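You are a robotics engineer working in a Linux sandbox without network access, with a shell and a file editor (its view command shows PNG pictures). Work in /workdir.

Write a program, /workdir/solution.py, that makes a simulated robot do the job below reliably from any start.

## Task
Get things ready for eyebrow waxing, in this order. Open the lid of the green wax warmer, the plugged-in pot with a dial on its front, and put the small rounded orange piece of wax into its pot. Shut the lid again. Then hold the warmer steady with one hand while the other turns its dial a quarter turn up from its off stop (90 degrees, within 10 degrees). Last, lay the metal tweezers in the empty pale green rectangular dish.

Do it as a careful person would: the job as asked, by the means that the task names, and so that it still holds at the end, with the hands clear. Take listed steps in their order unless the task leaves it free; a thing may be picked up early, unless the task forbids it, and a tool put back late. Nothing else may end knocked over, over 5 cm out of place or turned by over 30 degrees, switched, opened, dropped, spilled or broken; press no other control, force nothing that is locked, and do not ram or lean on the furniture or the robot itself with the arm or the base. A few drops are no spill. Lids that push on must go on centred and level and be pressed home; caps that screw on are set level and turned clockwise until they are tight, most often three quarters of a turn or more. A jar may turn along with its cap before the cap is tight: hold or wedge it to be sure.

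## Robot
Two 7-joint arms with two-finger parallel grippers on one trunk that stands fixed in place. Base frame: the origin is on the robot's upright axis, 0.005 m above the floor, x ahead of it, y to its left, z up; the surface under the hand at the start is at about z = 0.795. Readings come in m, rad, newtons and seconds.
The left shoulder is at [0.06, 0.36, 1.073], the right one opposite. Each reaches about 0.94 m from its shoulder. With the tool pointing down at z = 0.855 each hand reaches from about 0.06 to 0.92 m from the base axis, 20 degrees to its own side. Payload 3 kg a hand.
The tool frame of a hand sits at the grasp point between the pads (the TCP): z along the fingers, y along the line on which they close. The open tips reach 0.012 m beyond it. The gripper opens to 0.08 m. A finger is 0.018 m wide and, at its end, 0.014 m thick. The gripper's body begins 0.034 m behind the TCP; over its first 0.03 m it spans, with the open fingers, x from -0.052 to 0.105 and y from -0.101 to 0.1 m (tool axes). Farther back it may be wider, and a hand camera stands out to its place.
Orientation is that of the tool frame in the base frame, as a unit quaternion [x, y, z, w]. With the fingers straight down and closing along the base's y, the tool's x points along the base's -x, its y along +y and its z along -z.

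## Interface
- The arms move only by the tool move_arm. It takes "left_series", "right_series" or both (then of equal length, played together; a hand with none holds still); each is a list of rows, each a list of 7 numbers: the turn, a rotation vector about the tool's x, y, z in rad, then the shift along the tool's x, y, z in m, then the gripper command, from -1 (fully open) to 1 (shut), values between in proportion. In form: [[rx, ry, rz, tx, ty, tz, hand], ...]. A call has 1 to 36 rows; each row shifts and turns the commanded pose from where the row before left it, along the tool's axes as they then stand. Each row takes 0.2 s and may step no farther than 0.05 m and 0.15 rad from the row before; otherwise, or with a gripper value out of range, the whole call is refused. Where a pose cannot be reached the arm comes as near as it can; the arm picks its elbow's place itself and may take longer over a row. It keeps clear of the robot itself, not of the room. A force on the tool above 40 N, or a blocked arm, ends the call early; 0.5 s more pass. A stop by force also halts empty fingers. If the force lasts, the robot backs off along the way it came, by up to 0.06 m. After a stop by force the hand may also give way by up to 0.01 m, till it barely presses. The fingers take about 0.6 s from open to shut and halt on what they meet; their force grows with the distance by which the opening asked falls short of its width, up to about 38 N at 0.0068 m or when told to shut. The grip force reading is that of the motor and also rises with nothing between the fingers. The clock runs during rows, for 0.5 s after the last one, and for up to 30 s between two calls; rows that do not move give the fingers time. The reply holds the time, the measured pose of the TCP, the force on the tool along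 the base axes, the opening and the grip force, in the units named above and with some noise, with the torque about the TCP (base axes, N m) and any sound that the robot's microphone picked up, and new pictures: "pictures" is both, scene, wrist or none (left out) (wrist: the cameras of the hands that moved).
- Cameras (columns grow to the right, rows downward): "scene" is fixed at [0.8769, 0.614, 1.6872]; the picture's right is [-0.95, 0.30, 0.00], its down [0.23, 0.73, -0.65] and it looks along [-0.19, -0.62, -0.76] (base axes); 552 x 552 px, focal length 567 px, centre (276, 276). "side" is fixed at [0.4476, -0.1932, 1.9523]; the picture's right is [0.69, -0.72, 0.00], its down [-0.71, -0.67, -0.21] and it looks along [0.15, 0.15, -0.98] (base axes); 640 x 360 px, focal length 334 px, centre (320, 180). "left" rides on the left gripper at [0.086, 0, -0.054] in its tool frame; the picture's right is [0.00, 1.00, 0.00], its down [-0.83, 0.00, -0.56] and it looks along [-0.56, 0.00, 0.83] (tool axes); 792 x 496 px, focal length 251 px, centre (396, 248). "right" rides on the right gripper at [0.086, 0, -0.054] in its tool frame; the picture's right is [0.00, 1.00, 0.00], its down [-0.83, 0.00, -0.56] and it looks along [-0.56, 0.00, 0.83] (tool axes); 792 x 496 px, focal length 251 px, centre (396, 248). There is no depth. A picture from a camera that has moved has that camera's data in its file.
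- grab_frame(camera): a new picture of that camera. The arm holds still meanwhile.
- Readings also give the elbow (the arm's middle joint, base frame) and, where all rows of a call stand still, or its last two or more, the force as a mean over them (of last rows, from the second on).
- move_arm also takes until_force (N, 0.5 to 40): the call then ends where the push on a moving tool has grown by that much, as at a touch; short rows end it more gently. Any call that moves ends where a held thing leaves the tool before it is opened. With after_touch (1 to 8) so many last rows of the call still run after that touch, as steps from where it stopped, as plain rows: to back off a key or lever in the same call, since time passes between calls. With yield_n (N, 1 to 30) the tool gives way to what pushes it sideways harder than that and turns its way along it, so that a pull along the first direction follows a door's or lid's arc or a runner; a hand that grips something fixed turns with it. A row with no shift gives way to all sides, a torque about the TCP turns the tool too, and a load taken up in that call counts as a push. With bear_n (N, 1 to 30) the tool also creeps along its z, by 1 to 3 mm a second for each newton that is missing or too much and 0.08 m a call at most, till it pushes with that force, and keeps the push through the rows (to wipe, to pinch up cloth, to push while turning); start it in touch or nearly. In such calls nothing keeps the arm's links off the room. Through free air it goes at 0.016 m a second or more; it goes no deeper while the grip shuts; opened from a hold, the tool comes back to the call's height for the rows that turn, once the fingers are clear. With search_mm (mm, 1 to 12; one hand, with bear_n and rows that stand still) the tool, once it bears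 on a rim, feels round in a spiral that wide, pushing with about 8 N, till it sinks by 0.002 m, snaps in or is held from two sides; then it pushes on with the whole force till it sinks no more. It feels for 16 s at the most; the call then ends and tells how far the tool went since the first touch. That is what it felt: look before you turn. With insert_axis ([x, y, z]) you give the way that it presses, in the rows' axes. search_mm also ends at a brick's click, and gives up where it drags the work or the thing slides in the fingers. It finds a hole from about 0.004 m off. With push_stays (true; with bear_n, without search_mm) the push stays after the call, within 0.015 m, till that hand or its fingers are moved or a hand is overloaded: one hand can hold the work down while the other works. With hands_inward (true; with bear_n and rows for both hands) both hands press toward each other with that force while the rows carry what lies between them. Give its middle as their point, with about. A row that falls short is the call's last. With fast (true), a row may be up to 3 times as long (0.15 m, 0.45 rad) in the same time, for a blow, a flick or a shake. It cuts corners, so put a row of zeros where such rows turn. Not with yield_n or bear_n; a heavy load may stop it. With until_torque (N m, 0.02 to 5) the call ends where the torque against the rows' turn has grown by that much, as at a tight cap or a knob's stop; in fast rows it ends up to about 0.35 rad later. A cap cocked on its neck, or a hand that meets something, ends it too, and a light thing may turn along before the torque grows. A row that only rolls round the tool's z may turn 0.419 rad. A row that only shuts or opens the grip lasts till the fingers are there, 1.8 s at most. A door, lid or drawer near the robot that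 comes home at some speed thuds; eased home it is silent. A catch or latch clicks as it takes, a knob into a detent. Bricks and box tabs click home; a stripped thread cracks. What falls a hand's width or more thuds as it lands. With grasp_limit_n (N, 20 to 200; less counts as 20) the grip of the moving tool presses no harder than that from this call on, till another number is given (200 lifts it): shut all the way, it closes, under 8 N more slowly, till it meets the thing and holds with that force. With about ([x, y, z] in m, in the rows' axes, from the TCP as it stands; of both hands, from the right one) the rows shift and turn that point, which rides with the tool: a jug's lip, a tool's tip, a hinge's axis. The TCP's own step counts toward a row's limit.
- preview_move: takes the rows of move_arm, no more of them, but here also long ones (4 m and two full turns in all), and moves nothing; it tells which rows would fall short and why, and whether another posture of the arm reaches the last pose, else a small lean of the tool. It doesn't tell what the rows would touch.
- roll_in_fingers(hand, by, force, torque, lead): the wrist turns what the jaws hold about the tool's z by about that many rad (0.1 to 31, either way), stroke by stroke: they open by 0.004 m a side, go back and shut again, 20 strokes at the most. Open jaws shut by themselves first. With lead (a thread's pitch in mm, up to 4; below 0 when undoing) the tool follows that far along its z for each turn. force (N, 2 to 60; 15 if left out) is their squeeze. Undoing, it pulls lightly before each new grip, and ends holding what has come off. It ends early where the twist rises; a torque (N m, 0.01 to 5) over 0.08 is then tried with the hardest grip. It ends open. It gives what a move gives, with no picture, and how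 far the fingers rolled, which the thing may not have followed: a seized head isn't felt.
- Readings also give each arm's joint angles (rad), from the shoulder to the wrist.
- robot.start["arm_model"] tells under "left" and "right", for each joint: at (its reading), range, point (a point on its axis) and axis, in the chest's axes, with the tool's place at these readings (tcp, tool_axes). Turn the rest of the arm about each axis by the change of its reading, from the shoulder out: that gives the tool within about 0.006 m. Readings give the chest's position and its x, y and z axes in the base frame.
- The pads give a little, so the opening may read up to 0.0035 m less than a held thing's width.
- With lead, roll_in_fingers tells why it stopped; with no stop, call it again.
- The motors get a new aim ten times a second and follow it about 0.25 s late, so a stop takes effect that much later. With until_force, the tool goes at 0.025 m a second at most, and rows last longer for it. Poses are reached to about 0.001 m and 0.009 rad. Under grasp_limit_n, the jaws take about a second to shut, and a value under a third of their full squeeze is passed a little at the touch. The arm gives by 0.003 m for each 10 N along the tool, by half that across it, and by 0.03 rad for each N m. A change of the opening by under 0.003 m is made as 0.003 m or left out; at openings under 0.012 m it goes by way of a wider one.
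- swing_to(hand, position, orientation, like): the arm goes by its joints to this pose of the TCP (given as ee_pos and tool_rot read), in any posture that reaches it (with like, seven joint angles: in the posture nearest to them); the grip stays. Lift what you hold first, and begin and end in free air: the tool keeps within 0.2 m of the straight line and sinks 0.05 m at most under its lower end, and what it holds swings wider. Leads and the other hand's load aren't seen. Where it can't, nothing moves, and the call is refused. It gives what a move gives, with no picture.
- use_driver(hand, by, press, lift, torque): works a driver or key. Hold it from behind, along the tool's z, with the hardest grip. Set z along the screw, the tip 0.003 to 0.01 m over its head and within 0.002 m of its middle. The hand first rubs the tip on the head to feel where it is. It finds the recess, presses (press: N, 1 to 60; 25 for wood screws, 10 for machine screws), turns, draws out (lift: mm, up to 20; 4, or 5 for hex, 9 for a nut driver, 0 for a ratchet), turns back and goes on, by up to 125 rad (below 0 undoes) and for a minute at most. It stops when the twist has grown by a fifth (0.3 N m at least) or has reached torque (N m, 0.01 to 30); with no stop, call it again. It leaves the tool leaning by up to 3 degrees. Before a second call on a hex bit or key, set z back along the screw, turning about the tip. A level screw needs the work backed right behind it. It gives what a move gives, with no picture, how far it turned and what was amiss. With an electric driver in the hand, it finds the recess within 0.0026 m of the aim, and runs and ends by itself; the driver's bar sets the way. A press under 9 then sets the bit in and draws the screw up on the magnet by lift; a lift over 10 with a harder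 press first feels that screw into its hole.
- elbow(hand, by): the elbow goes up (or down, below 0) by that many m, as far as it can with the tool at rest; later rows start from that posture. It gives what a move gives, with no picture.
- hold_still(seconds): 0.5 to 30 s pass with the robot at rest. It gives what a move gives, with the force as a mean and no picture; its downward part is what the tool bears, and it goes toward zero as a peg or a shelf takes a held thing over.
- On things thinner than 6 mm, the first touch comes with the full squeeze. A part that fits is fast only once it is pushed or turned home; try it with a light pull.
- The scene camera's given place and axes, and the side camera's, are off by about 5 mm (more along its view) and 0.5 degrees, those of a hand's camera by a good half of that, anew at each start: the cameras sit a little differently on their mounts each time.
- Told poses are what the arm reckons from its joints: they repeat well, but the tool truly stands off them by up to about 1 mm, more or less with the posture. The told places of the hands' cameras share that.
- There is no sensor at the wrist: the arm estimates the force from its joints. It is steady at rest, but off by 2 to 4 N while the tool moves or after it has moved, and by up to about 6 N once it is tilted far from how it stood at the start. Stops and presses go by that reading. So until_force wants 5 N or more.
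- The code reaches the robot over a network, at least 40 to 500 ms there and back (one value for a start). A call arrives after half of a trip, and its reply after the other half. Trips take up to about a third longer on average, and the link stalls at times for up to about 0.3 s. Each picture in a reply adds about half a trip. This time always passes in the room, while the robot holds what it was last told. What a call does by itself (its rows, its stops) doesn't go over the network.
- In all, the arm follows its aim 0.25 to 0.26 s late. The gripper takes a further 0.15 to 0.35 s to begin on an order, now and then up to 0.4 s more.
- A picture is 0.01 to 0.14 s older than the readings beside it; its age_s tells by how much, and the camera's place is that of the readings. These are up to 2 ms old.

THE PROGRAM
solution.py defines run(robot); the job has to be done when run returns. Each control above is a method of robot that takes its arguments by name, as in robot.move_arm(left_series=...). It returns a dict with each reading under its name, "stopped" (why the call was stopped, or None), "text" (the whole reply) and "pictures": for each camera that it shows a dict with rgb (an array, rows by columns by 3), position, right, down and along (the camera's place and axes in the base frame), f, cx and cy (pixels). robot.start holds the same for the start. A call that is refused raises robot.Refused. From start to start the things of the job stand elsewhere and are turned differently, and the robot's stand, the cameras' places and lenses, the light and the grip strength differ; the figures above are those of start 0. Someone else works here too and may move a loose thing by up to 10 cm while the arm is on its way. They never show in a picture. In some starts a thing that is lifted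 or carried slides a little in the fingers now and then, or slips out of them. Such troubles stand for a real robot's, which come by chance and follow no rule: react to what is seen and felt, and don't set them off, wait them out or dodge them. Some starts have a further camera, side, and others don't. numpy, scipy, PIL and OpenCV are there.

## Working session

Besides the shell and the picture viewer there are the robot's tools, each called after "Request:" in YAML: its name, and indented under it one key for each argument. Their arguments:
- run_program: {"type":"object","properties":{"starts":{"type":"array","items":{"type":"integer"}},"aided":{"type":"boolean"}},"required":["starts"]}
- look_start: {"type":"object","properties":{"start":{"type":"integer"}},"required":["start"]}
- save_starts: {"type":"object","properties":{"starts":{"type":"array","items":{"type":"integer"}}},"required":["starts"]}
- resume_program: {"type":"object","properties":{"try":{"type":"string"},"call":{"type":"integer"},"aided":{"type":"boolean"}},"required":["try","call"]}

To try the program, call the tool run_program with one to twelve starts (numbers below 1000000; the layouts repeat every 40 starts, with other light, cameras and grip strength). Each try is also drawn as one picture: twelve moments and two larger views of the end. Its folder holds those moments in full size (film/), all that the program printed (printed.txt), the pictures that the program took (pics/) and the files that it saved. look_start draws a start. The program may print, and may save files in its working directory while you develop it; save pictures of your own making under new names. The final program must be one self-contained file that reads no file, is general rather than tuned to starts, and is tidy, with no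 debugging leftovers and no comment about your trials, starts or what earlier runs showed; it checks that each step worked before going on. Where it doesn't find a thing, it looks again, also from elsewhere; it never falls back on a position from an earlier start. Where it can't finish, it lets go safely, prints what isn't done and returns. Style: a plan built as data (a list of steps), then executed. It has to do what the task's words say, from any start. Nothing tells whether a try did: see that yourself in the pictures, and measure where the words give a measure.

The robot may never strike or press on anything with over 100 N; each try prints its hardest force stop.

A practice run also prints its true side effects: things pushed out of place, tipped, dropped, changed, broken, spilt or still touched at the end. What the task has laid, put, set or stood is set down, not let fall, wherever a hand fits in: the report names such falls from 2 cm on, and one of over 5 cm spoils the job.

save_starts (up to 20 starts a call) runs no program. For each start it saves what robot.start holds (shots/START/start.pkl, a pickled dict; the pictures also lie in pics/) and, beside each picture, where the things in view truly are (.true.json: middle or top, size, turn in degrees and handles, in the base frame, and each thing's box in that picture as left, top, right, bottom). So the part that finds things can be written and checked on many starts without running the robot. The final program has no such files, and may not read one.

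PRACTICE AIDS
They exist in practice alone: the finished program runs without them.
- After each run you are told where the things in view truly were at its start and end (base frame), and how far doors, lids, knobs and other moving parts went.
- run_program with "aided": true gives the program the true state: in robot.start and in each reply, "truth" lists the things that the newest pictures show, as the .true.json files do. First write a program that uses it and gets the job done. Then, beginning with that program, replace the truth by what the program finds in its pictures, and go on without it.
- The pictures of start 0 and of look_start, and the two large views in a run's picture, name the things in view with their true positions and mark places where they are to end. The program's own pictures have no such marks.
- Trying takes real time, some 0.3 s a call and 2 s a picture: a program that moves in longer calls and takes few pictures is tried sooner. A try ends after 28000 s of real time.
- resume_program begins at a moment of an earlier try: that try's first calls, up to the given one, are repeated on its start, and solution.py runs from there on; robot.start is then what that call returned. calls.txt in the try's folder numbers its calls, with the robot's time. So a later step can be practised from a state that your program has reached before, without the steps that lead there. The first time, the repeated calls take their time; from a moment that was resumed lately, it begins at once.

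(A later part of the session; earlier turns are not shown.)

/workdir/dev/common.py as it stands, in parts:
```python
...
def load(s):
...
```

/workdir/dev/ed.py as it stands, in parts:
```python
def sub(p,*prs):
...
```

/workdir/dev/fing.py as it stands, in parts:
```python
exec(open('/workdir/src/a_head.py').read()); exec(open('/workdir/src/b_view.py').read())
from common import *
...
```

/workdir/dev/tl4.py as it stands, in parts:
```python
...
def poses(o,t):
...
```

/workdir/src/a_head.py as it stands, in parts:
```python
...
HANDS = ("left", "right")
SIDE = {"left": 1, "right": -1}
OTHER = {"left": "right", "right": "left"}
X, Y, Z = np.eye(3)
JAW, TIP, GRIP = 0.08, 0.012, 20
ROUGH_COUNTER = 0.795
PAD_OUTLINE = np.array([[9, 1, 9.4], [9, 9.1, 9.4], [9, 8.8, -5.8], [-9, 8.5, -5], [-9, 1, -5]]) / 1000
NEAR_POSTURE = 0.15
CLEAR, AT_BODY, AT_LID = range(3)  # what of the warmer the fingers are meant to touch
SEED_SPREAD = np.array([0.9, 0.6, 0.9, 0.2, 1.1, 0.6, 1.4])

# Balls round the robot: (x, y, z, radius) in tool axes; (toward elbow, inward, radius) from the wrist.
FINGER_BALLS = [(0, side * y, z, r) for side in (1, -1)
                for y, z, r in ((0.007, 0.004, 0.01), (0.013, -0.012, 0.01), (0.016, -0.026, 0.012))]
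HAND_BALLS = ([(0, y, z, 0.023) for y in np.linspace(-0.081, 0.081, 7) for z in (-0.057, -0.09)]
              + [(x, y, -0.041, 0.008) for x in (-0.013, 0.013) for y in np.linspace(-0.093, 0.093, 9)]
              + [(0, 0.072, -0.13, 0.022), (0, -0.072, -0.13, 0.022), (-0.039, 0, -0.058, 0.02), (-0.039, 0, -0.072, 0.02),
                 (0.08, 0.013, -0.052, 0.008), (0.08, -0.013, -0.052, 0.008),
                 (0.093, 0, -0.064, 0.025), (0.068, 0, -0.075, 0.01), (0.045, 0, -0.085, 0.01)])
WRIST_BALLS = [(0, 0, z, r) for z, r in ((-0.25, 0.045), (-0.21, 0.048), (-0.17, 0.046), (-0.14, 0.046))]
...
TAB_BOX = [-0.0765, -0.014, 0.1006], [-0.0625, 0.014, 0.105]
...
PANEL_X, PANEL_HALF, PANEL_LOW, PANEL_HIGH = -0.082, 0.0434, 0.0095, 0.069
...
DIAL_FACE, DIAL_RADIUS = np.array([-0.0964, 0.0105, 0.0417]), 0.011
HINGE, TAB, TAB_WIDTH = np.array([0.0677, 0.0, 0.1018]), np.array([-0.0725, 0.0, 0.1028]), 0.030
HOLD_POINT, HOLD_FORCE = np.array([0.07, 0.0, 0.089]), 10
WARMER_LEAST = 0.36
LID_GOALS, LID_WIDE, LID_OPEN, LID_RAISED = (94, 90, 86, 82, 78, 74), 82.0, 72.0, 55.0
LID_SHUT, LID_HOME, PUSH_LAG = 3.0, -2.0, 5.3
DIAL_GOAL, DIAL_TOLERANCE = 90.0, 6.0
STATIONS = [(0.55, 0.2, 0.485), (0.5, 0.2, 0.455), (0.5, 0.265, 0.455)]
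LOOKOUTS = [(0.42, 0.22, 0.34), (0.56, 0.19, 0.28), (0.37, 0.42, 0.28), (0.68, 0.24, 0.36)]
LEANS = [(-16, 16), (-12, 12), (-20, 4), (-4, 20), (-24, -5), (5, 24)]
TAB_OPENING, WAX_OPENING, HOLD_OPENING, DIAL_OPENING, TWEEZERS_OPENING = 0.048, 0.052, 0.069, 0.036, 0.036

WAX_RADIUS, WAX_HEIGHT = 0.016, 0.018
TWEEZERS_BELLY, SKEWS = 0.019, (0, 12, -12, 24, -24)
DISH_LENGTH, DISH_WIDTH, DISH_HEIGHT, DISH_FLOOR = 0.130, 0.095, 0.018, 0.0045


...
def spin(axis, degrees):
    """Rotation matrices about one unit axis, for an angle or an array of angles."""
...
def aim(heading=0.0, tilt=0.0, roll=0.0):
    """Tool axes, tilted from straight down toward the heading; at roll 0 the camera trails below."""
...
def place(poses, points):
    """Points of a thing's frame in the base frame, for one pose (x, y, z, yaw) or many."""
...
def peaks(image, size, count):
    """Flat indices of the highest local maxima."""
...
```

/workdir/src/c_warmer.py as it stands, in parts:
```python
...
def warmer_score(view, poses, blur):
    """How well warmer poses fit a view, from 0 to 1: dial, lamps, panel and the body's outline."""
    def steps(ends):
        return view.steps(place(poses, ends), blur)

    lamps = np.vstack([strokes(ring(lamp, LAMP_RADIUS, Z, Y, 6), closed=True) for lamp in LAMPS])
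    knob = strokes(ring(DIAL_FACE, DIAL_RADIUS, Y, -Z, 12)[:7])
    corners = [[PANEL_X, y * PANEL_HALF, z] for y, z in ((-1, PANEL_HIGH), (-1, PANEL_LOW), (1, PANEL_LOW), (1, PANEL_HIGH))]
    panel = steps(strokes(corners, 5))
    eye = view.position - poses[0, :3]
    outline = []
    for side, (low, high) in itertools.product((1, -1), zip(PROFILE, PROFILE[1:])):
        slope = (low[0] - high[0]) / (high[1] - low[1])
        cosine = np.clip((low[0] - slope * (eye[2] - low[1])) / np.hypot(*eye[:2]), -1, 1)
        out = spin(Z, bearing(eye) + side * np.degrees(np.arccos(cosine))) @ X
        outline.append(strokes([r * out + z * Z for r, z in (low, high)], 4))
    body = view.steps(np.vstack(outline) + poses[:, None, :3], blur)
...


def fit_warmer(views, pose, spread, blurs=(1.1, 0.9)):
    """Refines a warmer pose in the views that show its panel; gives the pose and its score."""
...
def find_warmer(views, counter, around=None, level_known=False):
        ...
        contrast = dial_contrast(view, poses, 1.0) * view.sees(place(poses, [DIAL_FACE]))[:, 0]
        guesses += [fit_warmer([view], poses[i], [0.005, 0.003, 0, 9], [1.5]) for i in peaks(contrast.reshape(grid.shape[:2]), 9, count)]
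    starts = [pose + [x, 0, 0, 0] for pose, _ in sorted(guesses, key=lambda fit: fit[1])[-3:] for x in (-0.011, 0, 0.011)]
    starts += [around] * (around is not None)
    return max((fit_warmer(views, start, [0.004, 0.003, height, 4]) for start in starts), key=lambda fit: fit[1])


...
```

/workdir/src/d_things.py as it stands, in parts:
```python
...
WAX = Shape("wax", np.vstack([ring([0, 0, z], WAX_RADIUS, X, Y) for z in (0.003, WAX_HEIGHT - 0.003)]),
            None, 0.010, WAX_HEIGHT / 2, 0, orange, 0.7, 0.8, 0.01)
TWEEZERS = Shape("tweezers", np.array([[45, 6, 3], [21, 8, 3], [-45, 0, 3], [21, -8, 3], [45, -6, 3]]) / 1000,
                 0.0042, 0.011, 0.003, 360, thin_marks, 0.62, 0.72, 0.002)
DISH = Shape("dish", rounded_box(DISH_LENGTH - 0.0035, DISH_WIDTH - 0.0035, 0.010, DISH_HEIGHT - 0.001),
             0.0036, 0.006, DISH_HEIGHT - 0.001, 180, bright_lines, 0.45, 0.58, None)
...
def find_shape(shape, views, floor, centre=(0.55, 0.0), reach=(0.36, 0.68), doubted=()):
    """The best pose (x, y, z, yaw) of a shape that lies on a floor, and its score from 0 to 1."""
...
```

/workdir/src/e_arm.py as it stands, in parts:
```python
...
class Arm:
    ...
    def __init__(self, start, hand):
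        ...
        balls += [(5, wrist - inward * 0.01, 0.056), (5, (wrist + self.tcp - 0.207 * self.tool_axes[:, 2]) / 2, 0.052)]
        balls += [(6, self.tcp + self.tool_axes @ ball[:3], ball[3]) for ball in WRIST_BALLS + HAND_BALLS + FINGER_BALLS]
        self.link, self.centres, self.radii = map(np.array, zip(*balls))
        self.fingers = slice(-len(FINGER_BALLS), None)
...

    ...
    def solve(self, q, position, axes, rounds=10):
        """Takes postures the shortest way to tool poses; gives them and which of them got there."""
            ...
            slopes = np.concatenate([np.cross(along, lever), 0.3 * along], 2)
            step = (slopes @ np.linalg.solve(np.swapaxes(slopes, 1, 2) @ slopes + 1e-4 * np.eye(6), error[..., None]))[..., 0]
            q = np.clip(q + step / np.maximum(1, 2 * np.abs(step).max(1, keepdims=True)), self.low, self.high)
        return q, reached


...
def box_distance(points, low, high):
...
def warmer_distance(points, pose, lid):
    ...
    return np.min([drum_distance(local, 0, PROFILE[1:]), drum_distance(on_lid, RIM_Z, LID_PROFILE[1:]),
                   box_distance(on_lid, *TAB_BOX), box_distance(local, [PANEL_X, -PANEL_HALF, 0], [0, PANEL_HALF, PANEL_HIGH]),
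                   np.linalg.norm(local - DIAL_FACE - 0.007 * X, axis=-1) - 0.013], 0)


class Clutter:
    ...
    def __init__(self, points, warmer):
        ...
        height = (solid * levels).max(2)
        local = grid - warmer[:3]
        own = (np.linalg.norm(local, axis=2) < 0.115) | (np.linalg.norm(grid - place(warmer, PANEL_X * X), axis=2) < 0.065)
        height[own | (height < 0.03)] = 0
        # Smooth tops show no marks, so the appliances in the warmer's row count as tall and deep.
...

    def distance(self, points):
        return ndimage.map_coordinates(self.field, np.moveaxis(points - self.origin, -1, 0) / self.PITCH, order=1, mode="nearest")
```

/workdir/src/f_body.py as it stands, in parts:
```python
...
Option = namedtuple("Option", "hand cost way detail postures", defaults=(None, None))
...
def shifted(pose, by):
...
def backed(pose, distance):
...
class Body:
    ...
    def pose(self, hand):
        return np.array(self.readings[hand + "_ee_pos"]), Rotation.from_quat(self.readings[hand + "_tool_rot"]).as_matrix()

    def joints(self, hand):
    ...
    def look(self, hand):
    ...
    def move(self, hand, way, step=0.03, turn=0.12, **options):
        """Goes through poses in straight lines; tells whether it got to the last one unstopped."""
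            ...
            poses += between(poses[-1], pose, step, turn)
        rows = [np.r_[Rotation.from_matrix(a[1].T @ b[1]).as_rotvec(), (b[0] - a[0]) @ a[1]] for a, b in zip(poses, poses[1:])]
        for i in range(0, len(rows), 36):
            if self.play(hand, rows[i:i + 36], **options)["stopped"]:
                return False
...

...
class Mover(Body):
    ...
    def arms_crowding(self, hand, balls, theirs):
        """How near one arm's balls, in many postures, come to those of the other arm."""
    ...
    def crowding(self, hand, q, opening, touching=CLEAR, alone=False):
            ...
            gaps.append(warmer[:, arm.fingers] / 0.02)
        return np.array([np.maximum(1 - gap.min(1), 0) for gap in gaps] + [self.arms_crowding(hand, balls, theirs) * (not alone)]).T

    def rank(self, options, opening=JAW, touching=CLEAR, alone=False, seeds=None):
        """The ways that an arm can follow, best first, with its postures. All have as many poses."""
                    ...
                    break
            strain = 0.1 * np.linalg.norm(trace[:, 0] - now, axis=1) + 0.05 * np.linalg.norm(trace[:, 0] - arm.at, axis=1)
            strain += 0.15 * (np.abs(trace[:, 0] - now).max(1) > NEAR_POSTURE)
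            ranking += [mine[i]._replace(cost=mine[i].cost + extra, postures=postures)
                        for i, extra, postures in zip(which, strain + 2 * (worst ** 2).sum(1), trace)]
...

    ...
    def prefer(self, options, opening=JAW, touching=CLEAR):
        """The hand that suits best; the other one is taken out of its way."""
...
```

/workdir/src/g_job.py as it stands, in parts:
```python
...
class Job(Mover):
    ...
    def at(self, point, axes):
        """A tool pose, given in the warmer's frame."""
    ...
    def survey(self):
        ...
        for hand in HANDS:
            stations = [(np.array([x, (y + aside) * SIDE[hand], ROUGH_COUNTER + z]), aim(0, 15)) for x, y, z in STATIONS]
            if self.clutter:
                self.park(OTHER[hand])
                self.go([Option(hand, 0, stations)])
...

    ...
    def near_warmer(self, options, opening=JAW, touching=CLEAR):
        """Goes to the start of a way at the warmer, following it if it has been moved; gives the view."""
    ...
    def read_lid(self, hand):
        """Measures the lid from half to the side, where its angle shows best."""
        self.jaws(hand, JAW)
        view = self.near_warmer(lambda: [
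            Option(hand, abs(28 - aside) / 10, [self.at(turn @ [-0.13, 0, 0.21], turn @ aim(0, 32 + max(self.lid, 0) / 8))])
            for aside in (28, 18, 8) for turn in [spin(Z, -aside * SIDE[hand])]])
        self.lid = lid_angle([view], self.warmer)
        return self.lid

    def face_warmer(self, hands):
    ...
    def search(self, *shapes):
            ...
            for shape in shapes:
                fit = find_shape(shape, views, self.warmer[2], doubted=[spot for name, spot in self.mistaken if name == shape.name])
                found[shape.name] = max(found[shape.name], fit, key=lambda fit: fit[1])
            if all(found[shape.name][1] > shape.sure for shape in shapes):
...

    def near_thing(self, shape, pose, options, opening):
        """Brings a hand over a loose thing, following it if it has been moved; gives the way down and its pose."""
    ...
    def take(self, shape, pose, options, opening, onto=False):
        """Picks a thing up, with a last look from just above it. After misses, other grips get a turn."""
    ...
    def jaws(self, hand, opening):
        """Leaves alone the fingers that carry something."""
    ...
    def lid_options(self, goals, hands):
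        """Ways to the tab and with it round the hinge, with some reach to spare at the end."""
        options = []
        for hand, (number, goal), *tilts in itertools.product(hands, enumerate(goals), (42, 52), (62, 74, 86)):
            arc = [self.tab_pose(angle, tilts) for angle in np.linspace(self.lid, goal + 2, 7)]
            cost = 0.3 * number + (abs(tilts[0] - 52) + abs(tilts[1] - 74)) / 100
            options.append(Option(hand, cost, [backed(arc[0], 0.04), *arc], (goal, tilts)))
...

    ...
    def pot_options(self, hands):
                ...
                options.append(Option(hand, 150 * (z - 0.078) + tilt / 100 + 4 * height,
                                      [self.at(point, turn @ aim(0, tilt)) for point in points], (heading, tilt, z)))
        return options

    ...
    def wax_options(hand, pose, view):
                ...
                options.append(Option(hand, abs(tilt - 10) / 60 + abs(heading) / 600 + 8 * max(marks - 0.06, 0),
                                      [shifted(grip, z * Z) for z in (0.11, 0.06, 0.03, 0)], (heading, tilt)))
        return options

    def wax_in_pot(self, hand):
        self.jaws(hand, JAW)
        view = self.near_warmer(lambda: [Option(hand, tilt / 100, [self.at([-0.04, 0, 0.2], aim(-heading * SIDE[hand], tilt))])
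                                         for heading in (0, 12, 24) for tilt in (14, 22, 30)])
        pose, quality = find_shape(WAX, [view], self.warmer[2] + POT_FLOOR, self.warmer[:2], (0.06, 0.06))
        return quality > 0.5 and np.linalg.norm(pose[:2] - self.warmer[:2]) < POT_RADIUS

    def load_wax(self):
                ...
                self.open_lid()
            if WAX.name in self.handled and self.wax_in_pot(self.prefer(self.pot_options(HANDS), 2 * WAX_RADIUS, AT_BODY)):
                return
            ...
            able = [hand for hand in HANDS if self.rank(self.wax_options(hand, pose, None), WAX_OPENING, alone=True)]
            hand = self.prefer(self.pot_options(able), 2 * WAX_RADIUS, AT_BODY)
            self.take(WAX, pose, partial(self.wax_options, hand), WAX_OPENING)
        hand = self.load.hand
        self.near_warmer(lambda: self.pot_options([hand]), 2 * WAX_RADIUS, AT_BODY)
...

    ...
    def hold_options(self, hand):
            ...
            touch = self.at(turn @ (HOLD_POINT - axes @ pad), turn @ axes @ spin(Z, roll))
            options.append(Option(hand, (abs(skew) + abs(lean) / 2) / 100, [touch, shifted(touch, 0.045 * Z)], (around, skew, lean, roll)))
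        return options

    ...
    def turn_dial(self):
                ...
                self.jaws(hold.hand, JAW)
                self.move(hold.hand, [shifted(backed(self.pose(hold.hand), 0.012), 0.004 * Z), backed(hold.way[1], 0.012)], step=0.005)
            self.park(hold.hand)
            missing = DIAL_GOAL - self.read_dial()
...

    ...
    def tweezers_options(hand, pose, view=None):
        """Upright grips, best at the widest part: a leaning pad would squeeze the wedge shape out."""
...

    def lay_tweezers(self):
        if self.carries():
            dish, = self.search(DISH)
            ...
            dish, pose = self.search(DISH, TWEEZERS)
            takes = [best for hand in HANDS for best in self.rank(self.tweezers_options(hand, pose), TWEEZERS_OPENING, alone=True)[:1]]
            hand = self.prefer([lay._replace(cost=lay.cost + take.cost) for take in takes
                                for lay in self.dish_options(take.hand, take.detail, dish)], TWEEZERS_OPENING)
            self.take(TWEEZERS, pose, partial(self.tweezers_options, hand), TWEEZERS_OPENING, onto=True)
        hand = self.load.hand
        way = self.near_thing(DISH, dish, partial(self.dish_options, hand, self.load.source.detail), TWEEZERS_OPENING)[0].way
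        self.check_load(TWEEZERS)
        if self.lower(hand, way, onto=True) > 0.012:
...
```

```bash
cd /workdir/dev && cp -r ../src /workdir/dev/src_before_tidy && PYTHONPATH=. python - <<'E'
from ed import sub
sub('a_head.py',
'''              + [(0, 0.072, -0.13, 0.022), (0, -0.072, -0.13, 0.022), (-0.039, 0, -0.058, 0.02), (-0.039, 0, -0.072, 0.02),
''','''              + [(0, 0.072, -0.13, 0.022), (0, -0.072, -0.13, 0.022),
                 (-0.039, 0, -0.058, 0.02), (-0.039, 0, -0.072, 0.02),
''',
'''X, Y, Z = np.eye(3)
JAW, TIP, GRIP = 0.08, 0.012, 20
ROUGH_COUNTER = 0.795
PAD_OUTLINE = np.array([[9, 1, 9.4], [9, 9.1, 9.4], [9, 8.8, -5.8], [-9, 8.5, -5], [-9, 1, -5]]) / 1000
NEAR_POSTURE = 0.15
CLEAR, AT_BODY, AT_LID = range(3)  # what of the warmer the fingers are meant to touch
SEED_SPREAD = np.array([0.9, 0.6, 0.9, 0.2, 1.1, 0.6, 1.4])
''','''X, Y, Z = np.eye(3)

# The robot: full opening, fingertips beyond the TCP, grip in N, and a pad as its camera sees it.
JAW, TIP, GRIP = 0.08, 0.012, 20
PAD_OUTLINE = np.array([[9, 1, 9.4], [9, 9.1, 9.4], [9, 8.8, -5.8], [-9, 8.5, -5], [-9, 1, -5]]) / 1000
NEAR_POSTURE = 0.15
SEED_SPREAD = np.array([0.9, 0.6, 0.9, 0.2, 1.1, 0.6, 1.4])
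''',
'''HOLD_POINT, HOLD_FORCE = np.array([0.07, 0.0, 0.089]), 10
WARMER_LEAST = 0.36
LID_GOALS, LID_WIDE, LID_OPEN, LID_RAISED = (94, 90, 86, 82, 78, 74), 82.0, 72.0, 55.0
LID_SHUT, LID_HOME, PUSH_LAG = 3.0, -2.0, 5.3
DIAL_GOAL, DIAL_TOLERANCE = 90.0, 6.0
STATIONS = [(0.55, 0.2, 0.485), (0.5, 0.2, 0.455), (0.5, 0.265, 0.455)]
LOOKOUTS = [(0.42, 0.22, 0.34), (0.56, 0.19, 0.28), (0.37, 0.42, 0.28), (0.68, 0.24, 0.36)]
LEANS = [(-16, 16), (-12, 12), (-20, 4), (-4, 20), (-24, -5), (5, 24)]
TAB_OPENING, WAX_OPENING, HOLD_OPENING, DIAL_OPENING, TWEEZERS_OPENING = 0.048, 0.052, 0.069, 0.036, 0.036

WAX_RADIUS, WAX_HEIGHT = 0.016, 0.018
TWEEZERS_BELLY, SKEWS = 0.019, (0, 12, -12, 24, -24)
DISH_LENGTH, DISH_WIDTH, DISH_HEIGHT, DISH_FLOOR = 0.130, 0.095, 0.018, 0.0045
''','''
# The loose things. The tweezers are widest this far from their middle, toward their tips.
WAX_RADIUS, WAX_HEIGHT = 0.016, 0.018
DISH_LENGTH, DISH_WIDTH, DISH_HEIGHT, DISH_FLOOR = 0.130, 0.095, 0.018, 0.0045
TWEEZERS_BELLY = 0.019

# Looking: places of a hand (ahead, to its own side, over the counter), and the least fit that counts.
ROUGH_COUNTER = 0.795
STATIONS = [(0.55, 0.2, 0.485), (0.5, 0.2, 0.455), (0.5, 0.265, 0.455)]
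LOOKOUTS = [(0.42, 0.22, 0.34), (0.56, 0.19, 0.28), (0.37, 0.42, 0.28), (0.68, 0.24, 0.36)]
WARMER_LEAST = 0.36

# Handling.
CLEAR, AT_BODY, AT_LID = range(3)  # what of the warmer the fingers are meant to touch
LID_GOALS, LID_WIDE, LID_OPEN, LID_RAISED = (94, 90, 86, 82, 78, 74), 82.0, 72.0, 55.0
LID_SHUT, LID_HOME, PUSH_LAG = 3.0, -2.0, 5.3
HOLD_POINT, HOLD_FORCE = np.array([0.07, 0.0, 0.089]), 10
DIAL_GOAL, DIAL_TOLERANCE = 90.0, 6.0
LEANS = [(-16, 16), (-12, 12), (-20, 4), (-4, 20), (-24, -5), (5, 24)]
SKEWS = (0, 12, -12, 24, -24)
TAB_OPENING, WAX_OPENING, HOLD_OPENING, DIAL_OPENING, TWEEZERS_OPENING = 0.048, 0.052, 0.069, 0.036, 0.036
''')
sub('c_warmer.py',
'''    corners = [[PANEL_X, y * PANEL_HALF, z] for y, z in ((-1, PANEL_HIGH), (-1, PANEL_LOW), (1, PANEL_LOW), (1, PANEL_HIGH))]
''','''    corners = [[PANEL_X, y * PANEL_HALF, z]
               for y, z in ((-1, PANEL_HIGH), (-1, PANEL_LOW), (1, PANEL_LOW), (1, PANEL_HIGH))]
''',
'''        guesses += [fit_warmer([view], poses[i], [0.005, 0.003, 0, 9], [1.5]) for i in peaks(contrast.reshape(grid.shape[:2]), 9, count)]
    starts = [pose + [x, 0, 0, 0] for pose, _ in sorted(guesses, key=lambda fit: fit[1])[-3:] for x in (-0.011, 0, 0.011)]
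''','''        guesses += [fit_warmer([view], poses[i], [0.005, 0.003, 0, 9], [1.5])
                    for i in peaks(contrast.reshape(grid.shape[:2]), 9, count)]
    guesses.sort(key=lambda fit: fit[1])
    starts = [pose + [x, 0, 0, 0] for pose, _ in guesses[-3:] for x in (-0.011, 0, 0.011)]
''')
sub('e_arm.py',
'''        balls += [(6, self.tcp + self.tool_axes @ ball[:3], ball[3]) for ball in WRIST_BALLS + HAND_BALLS + FINGER_BALLS]
''','''        balls += [(6, self.tcp + self.tool_axes @ centre, r) for *centre, r in WRIST_BALLS + HAND_BALLS + FINGER_BALLS]
''',
'''            step = (slopes @ np.linalg.solve(np.swapaxes(slopes, 1, 2) @ slopes + 1e-4 * np.eye(6), error[..., None]))[..., 0]
''','''            damped = np.swapaxes(slopes, 1, 2) @ slopes + 1e-4 * np.eye(6)
            step = (slopes @ np.linalg.solve(damped, error[..., None]))[..., 0]
''',
'''                   box_distance(on_lid, *TAB_BOX), box_distance(local, [PANEL_X, -PANEL_HALF, 0], [0, PANEL_HALF, PANEL_HIGH]),
                   np.linalg.norm(local - DIAL_FACE - 0.007 * X, axis=-1) - 0.013], 0)
''','''                   box_distance(local, [PANEL_X, -PANEL_HALF, 0], [0, PANEL_HALF, PANEL_HIGH]),
                   box_distance(on_lid, *TAB_BOX), np.linalg.norm(local - DIAL_FACE - 0.007 * X, axis=-1) - 0.013], 0)
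''',
'''        local = grid - warmer[:3]
        own = (np.linalg.norm(local, axis=2) < 0.115) | (np.linalg.norm(grid - place(warmer, PANEL_X * X), axis=2) < 0.065)
''','''        local, from_panel = grid - warmer[:3], grid - place(warmer, PANEL_X * X)
        own = (np.linalg.norm(local, axis=2) < 0.115) | (np.linalg.norm(from_panel, axis=2) < 0.065)
''',
'''        return ndimage.map_coordinates(self.field, np.moveaxis(points - self.origin, -1, 0) / self.PITCH, order=1, mode="nearest")
''','''        cells = np.moveaxis(points - self.origin, -1, 0) / self.PITCH
        return ndimage.map_coordinates(self.field, cells, order=1, mode="nearest")
''')
sub('f_body.py',
'''        return np.array(self.readings[hand + "_ee_pos"]), Rotation.from_quat(self.readings[hand + "_tool_rot"]).as_matrix()
''','''        axes = Rotation.from_quat(self.readings[hand + "_tool_rot"]).as_matrix()
        return np.array(self.readings[hand + "_ee_pos"]), axes
''',
'''        rows = [np.r_[Rotation.from_matrix(a[1].T @ b[1]).as_rotvec(), (b[0] - a[0]) @ a[1]] for a, b in zip(poses, poses[1:])]
''','''        rows = [np.r_[Rotation.from_matrix(a[1].T @ b[1]).as_rotvec(), (b[0] - a[0]) @ a[1]]
                for a, b in zip(poses, poses[1:])]
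''',
'''        return np.array([np.maximum(1 - gap.min(1), 0) for gap in gaps] + [self.arms_crowding(hand, balls, theirs) * (not alone)]).T
''','''        by_arm = self.arms_crowding(hand, balls, theirs) * (not alone)
        return np.array([np.maximum(1 - gap.min(1), 0) for gap in gaps] + [by_arm]).T
''',
'''            strain = 0.1 * np.linalg.norm(trace[:, 0] - now, axis=1) + 0.05 * np.linalg.norm(trace[:, 0] - arm.at, axis=1)
            strain += 0.15 * (np.abs(trace[:, 0] - now).max(1) > NEAR_POSTURE)
''','''            change = trace[:, 0] - now
            strain = 0.1 * np.linalg.norm(change, axis=1) + 0.15 * (np.abs(change).max(1) > NEAR_POSTURE)
            strain += 0.05 * np.linalg.norm(trace[:, 0] - arm.at, axis=1)
''')
sub('g_job.py',
'''            stations = [(np.array([x, (y + aside) * SIDE[hand], ROUGH_COUNTER + z]), aim(0, 15)) for x, y, z in STATIONS]
''','''            stations = [(np.array([x, (y + aside) * SIDE[hand], ROUGH_COUNTER + z]), aim(0, 15))
                        for x, y, z in STATIONS]
''',
'''        self.jaws(hand, JAW)
        view = self.near_warmer(lambda: [
            Option(hand, abs(28 - aside) / 10, [self.at(turn @ [-0.13, 0, 0.21], turn @ aim(0, 32 + max(self.lid, 0) / 8))])
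''','''        self.jaws(hand, JAW)
        axes = aim(0, 32 + max(self.lid, 0) / 8)
        view = self.near_warmer(lambda: [
            Option(hand, abs(28 - aside) / 10, [self.at(turn @ [-0.13, 0, 0.21], turn @ axes)])
''',
'''                fit = find_shape(shape, views, self.warmer[2], doubted=[spot for name, spot in self.mistaken if name == shape.name])
''','''                doubted = [spot for name, spot in self.mistaken if name == shape.name]
                fit = find_shape(shape, views, self.warmer[2], doubted=doubted)
''',
'''        options = []
        for hand, heading, tilt, z in itertools.product(hands, (0, 12, 24), (14, 22, 30, 38), (0.078, 0.082, 0.086, 0.09)):
''','''        """Ways past the open lid into the pot; the deeper the better."""
        options, levels = [], (0.078, 0.082, 0.086, 0.09)
        for hand, heading, tilt, z in itertools.product(hands, (0, 12, 24), (14, 22, 30, 38), levels):
''',
'''        options = []
        for heading in range(-180, 180, 30):
            spots = place([*pose[:3], heading], [[x, y, 0.005] for x in (-0.009, 0, 0.009) for y in (-0.04, -0.033, 0.033, 0.04)])
''','''        options, tips = [], [[x, y, 0.005] for x in (-0.009, 0, 0.009) for y in (-0.04, -0.033, 0.033, 0.04)]
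        for heading in range(-180, 180, 30):
            spots = place([*pose[:3], heading], tips)
''',
'''        view = self.near_warmer(lambda: [Option(hand, tilt / 100, [self.at([-0.04, 0, 0.2], aim(-heading * SIDE[hand], tilt))])
                                         for heading in (0, 12, 24) for tilt in (14, 22, 30)])
''','''        view = self.near_warmer(lambda: [
            Option(hand, tilt / 100, [self.at([-0.04, 0, 0.2], aim(-heading * SIDE[hand], tilt))])
            for heading in (0, 12, 24) for tilt in (14, 22, 30)])
''',
'''    def wax_in_pot(self, hand):
''','''    def hand_for_pot(self, hands):
        return self.prefer(self.pot_options(hands), 2 * WAX_RADIUS, AT_BODY)

    def wax_in_pot(self, hand):
''',
'''self.wax_in_pot(self.prefer(self.pot_options(HANDS), 2 * WAX_RADIUS, AT_BODY)):''','''self.wax_in_pot(self.hand_for_pot(HANDS)):''',
'''            hand = self.prefer(self.pot_options(able), 2 * WAX_RADIUS, AT_BODY)
            self.take(WAX, pose, partial(self.wax_options, hand), WAX_OPENING)
''','''            self.take(WAX, pose, partial(self.wax_options, self.hand_for_pot(able)), WAX_OPENING)
''',
'''            options.append(Option(hand, (abs(skew) + abs(lean) / 2) / 100, [touch, shifted(touch, 0.045 * Z)], (around, skew, lean, roll)))
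''','''            options.append(Option(hand, (abs(skew) + abs(lean) / 2) / 100, [touch, shifted(touch, 0.045 * Z)]))
''',
'''                                      [self.at(point, turn @ aim(0, tilt)) for point in points], (heading, tilt, z)))
''','''                                      [self.at(point, turn @ aim(0, tilt)) for point in points]))
''',
'''                                      [shifted(grip, z * Z) for z in (0.11, 0.06, 0.03, 0)], (heading, tilt)))
''','''                                      [shifted(grip, z * Z) for z in (0.11, 0.06, 0.03, 0)]))
''',
'''                self.move(hold.hand, [shifted(backed(self.pose(hold.hand), 0.012), 0.004 * Z), backed(hold.way[1], 0.012)], step=0.005)
''','''                away = shifted(self.pose(hold.hand), 0.004 * Z), hold.way[1]
                self.move(hold.hand, [backed(pose, 0.012) for pose in away], step=0.005)
''',
'''            takes = [best for hand in HANDS for best in self.rank(self.tweezers_options(hand, pose), TWEEZERS_OPENING, alone=True)[:1]]
''','''            takes = [best for hand in HANDS
                     for best in self.rank(self.tweezers_options(hand, pose), TWEEZERS_OPENING, alone=True)[:1]]
''',
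'''        way = self.near_thing(DISH, dish, partial(self.dish_options, hand, self.load.source.detail), TWEEZERS_OPENING)[0].way
''','''        options = partial(self.dish_options, hand, self.load.source.detail)
        way = self.near_thing(DISH, dish, options, TWEEZERS_OPENING)[0].way
''',
'''        self.jaws(hand, JAW)
        view = self.look(hand)
        dish, _ = find_shape(DISH, [view], dish[2], way[-1][0][:2], (0.12, 0.12))
        pose, quality = find_shape(TWEEZERS, [view], dish[2] + DISH_FLOOR, dish[:2], (0.07, 0.07))
        ends = (place(pose, TWEEZERS.outline) - dish[:3]) @ spin(Z, dish[3])
        if quality < TWEEZERS.least - 0.1 or (np.abs(ends[:, :2]) + 0.004 > [DISH_LENGTH / 2, DISH_WIDTH / 2]).any():
            raise Trouble''','''        if not self.tweezers_in_dish(hand, way[-1][0]):
            raise Trouble''',
'''    def lay_tweezers(self):
''','''    def tweezers_in_dish(self, hand, spot):
        self.jaws(hand, JAW)
        view = self.look(hand)
        dish, _ = find_shape(DISH, [view], self.warmer[2], spot[:2], (0.12, 0.12))
        pose, quality = find_shape(TWEEZERS, [view], dish[2] + DISH_FLOOR, dish[:2], (0.07, 0.07))
        ends = (place(pose, TWEEZERS.outline) - dish[:3]) @ spin(Z, dish[3])
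        inside = np.abs(ends[:, :2]) + 0.004 < [DISH_LENGTH / 2, DISH_WIDTH / 2]
        return quality > TWEEZERS.least - 0.1 and inside.all()

    def lay_tweezers(self):
''')
E
cd .. && awk 'length>120{print FILENAME":"FNR": "$0}' src/*.py; ./build.sh dev; cat dev/z_dev.py
```

```text
1357 solution.py


# ---- dev logging
import pickle as _pk, time as _tm, traceback as _tb, builtins as _bi
np.set_printoptions(precision=3, suppress=True, linewidth=220)
_LOG=open('log.txt','w'); _T={}; _SH=[]
def log(*a): _bi.print(*a,file=_LOG,flush=True)
def print(*a): _bi.print(*a); log('PRINT',*a)
def _who(): return '/'.join(f.name for f in _tb.extract_stack()[:-2] if f.filename==_who.__code__.co_filename and f.name not in('run','_run','call','play','<lambda>','<listcomp>','_w','_call','_look','_choose','execute','attempt'))
Body.force=lambda self,h:np.array(self.readings[h+'_contact_force'])
_c0=Body.call; _N=[0]
def _wt():
    piv=np.array(_T['wax warmer lid']['pivot']); d=np.array(_T['wax warmer dial']['pivot'])
    yaw=bearing(piv-d)-np.degrees(np.arctan2(-.01,.151)); Rw=spin(Z,yaw)
    return np.array([*(piv-Rw@[.0685,0,.101]+d-Rw@[-.0825,.01,.041])/2,yaw])
def _call(self,name,**k):
    for t in self.robot.start.get('truth',[]): _T.setdefault(t['name'],t)
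    try: r=_c0(self,name,**k)
    except Exception as e: log('REFUSED',_who(),name,e); raise
    _N[0]+=1
    for t in r.get('truth',[]): _T[t['name']]=t
    if name!='grab_frame':
        h=k.get('hand') or ('left' if 'left_series' in k else 'right'); p=self.pose(h)[0]; W=getattr(self,'warmer',None)
        extra=[l for l in r['text'].split('\n') if l and not l.startswith(("left","right","chest","time_s"))]
        log(_N[0],r['time_s'],_who(),h[0],p,'' if W is None else np.round(1000*(p-W[:3])@spin(Z,W[3]),1),'F',self.force(h),*(['oF',self.force(OTHER[h]),round(1000*(self.pose(OTHER[h])[0][2]-W[2]),1)] if 'twist' in _who() else []),'w',self.opening(h),*([self.readings[h+'_finger_force']] if 'steady' in _who() else []),*(['STOP',r['stopped'][11:75]] if r['stopped'] else []),*[e[:150] for e in extra if not e.startswith('stopped')],*(['dq',np.abs(self.joints(h)-k['like']).max().round(2)] if 'like' in k else []))
    else: self._pic=r['pictures'][k['camera']]
    return r
Body.call=_call
_l0=Body.look
def _look(self,cam):
    v=_l0(self,cam); p=dict(self._pic); p.update(cam=cam,tag=_who(),truth=dict(_T),pose={h:self.pose(h) for h in HANDS},width={h:self.opening(h) for h in HANDS},joints={h:self.joints(h) for h in HANDS},warmer=getattr(self,'warmer',None),lid=getattr(self,'lid',None))
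    p['rgb']=cv2.imencode('.png',p['rgb'])[1]
    _SH.append(p); log(_N[0],'pic',len(_SH)-1,cam,p['tag'],*(['TRUE W',_wt(),'lid',_T['wax warmer lid']['now'],'dial',_T['wax warmer dial']['now']] if 'wax warmer dial' in _T and 'wax warmer lid' in _T else [])); return v
Body.look=_look
def _wrap(n):
    f=globals()[n]
    def _w(*a,**k):
        t=_tm.process_time(); r=f(*a,**k); log('  ',n,getattr(a[0],'name',''),r,'%.1fs'%(_tm.process_time()-t)); return r
    globals()[n]=_w
for _n in('find_warmer','lid_angle','dial_angle','find_shape'): _wrap(_n)
_ch=Mover.rank
def _choose(self,options,*a,**k):
    t=_tm.process_time(); r=_ch(self,options,*a,**k)
    if r: o=r[0]; log('   rank',_who(),len(options),len(r),o.hand,'cost %.2f'%o.cost,o.detail,'crowd',self.crowding(o.hand,o.postures,*a[:3]).max(0).round(2),'q',o.postures[0].round(2),'%.1fs'%(_tm.process_time()-t))
    else: log('   rank',_who(),'NONE')
    return r
Mover.rank=_choose
_run=run
def run(robot):
    try: _run(robot)
    finally:
        _pk.dump(_SH,open('shots.pkl','wb')); _pk.dump({k:v for k,v in robot.start.items() if k!='pictures'},open('start.pkl','wb'))
```

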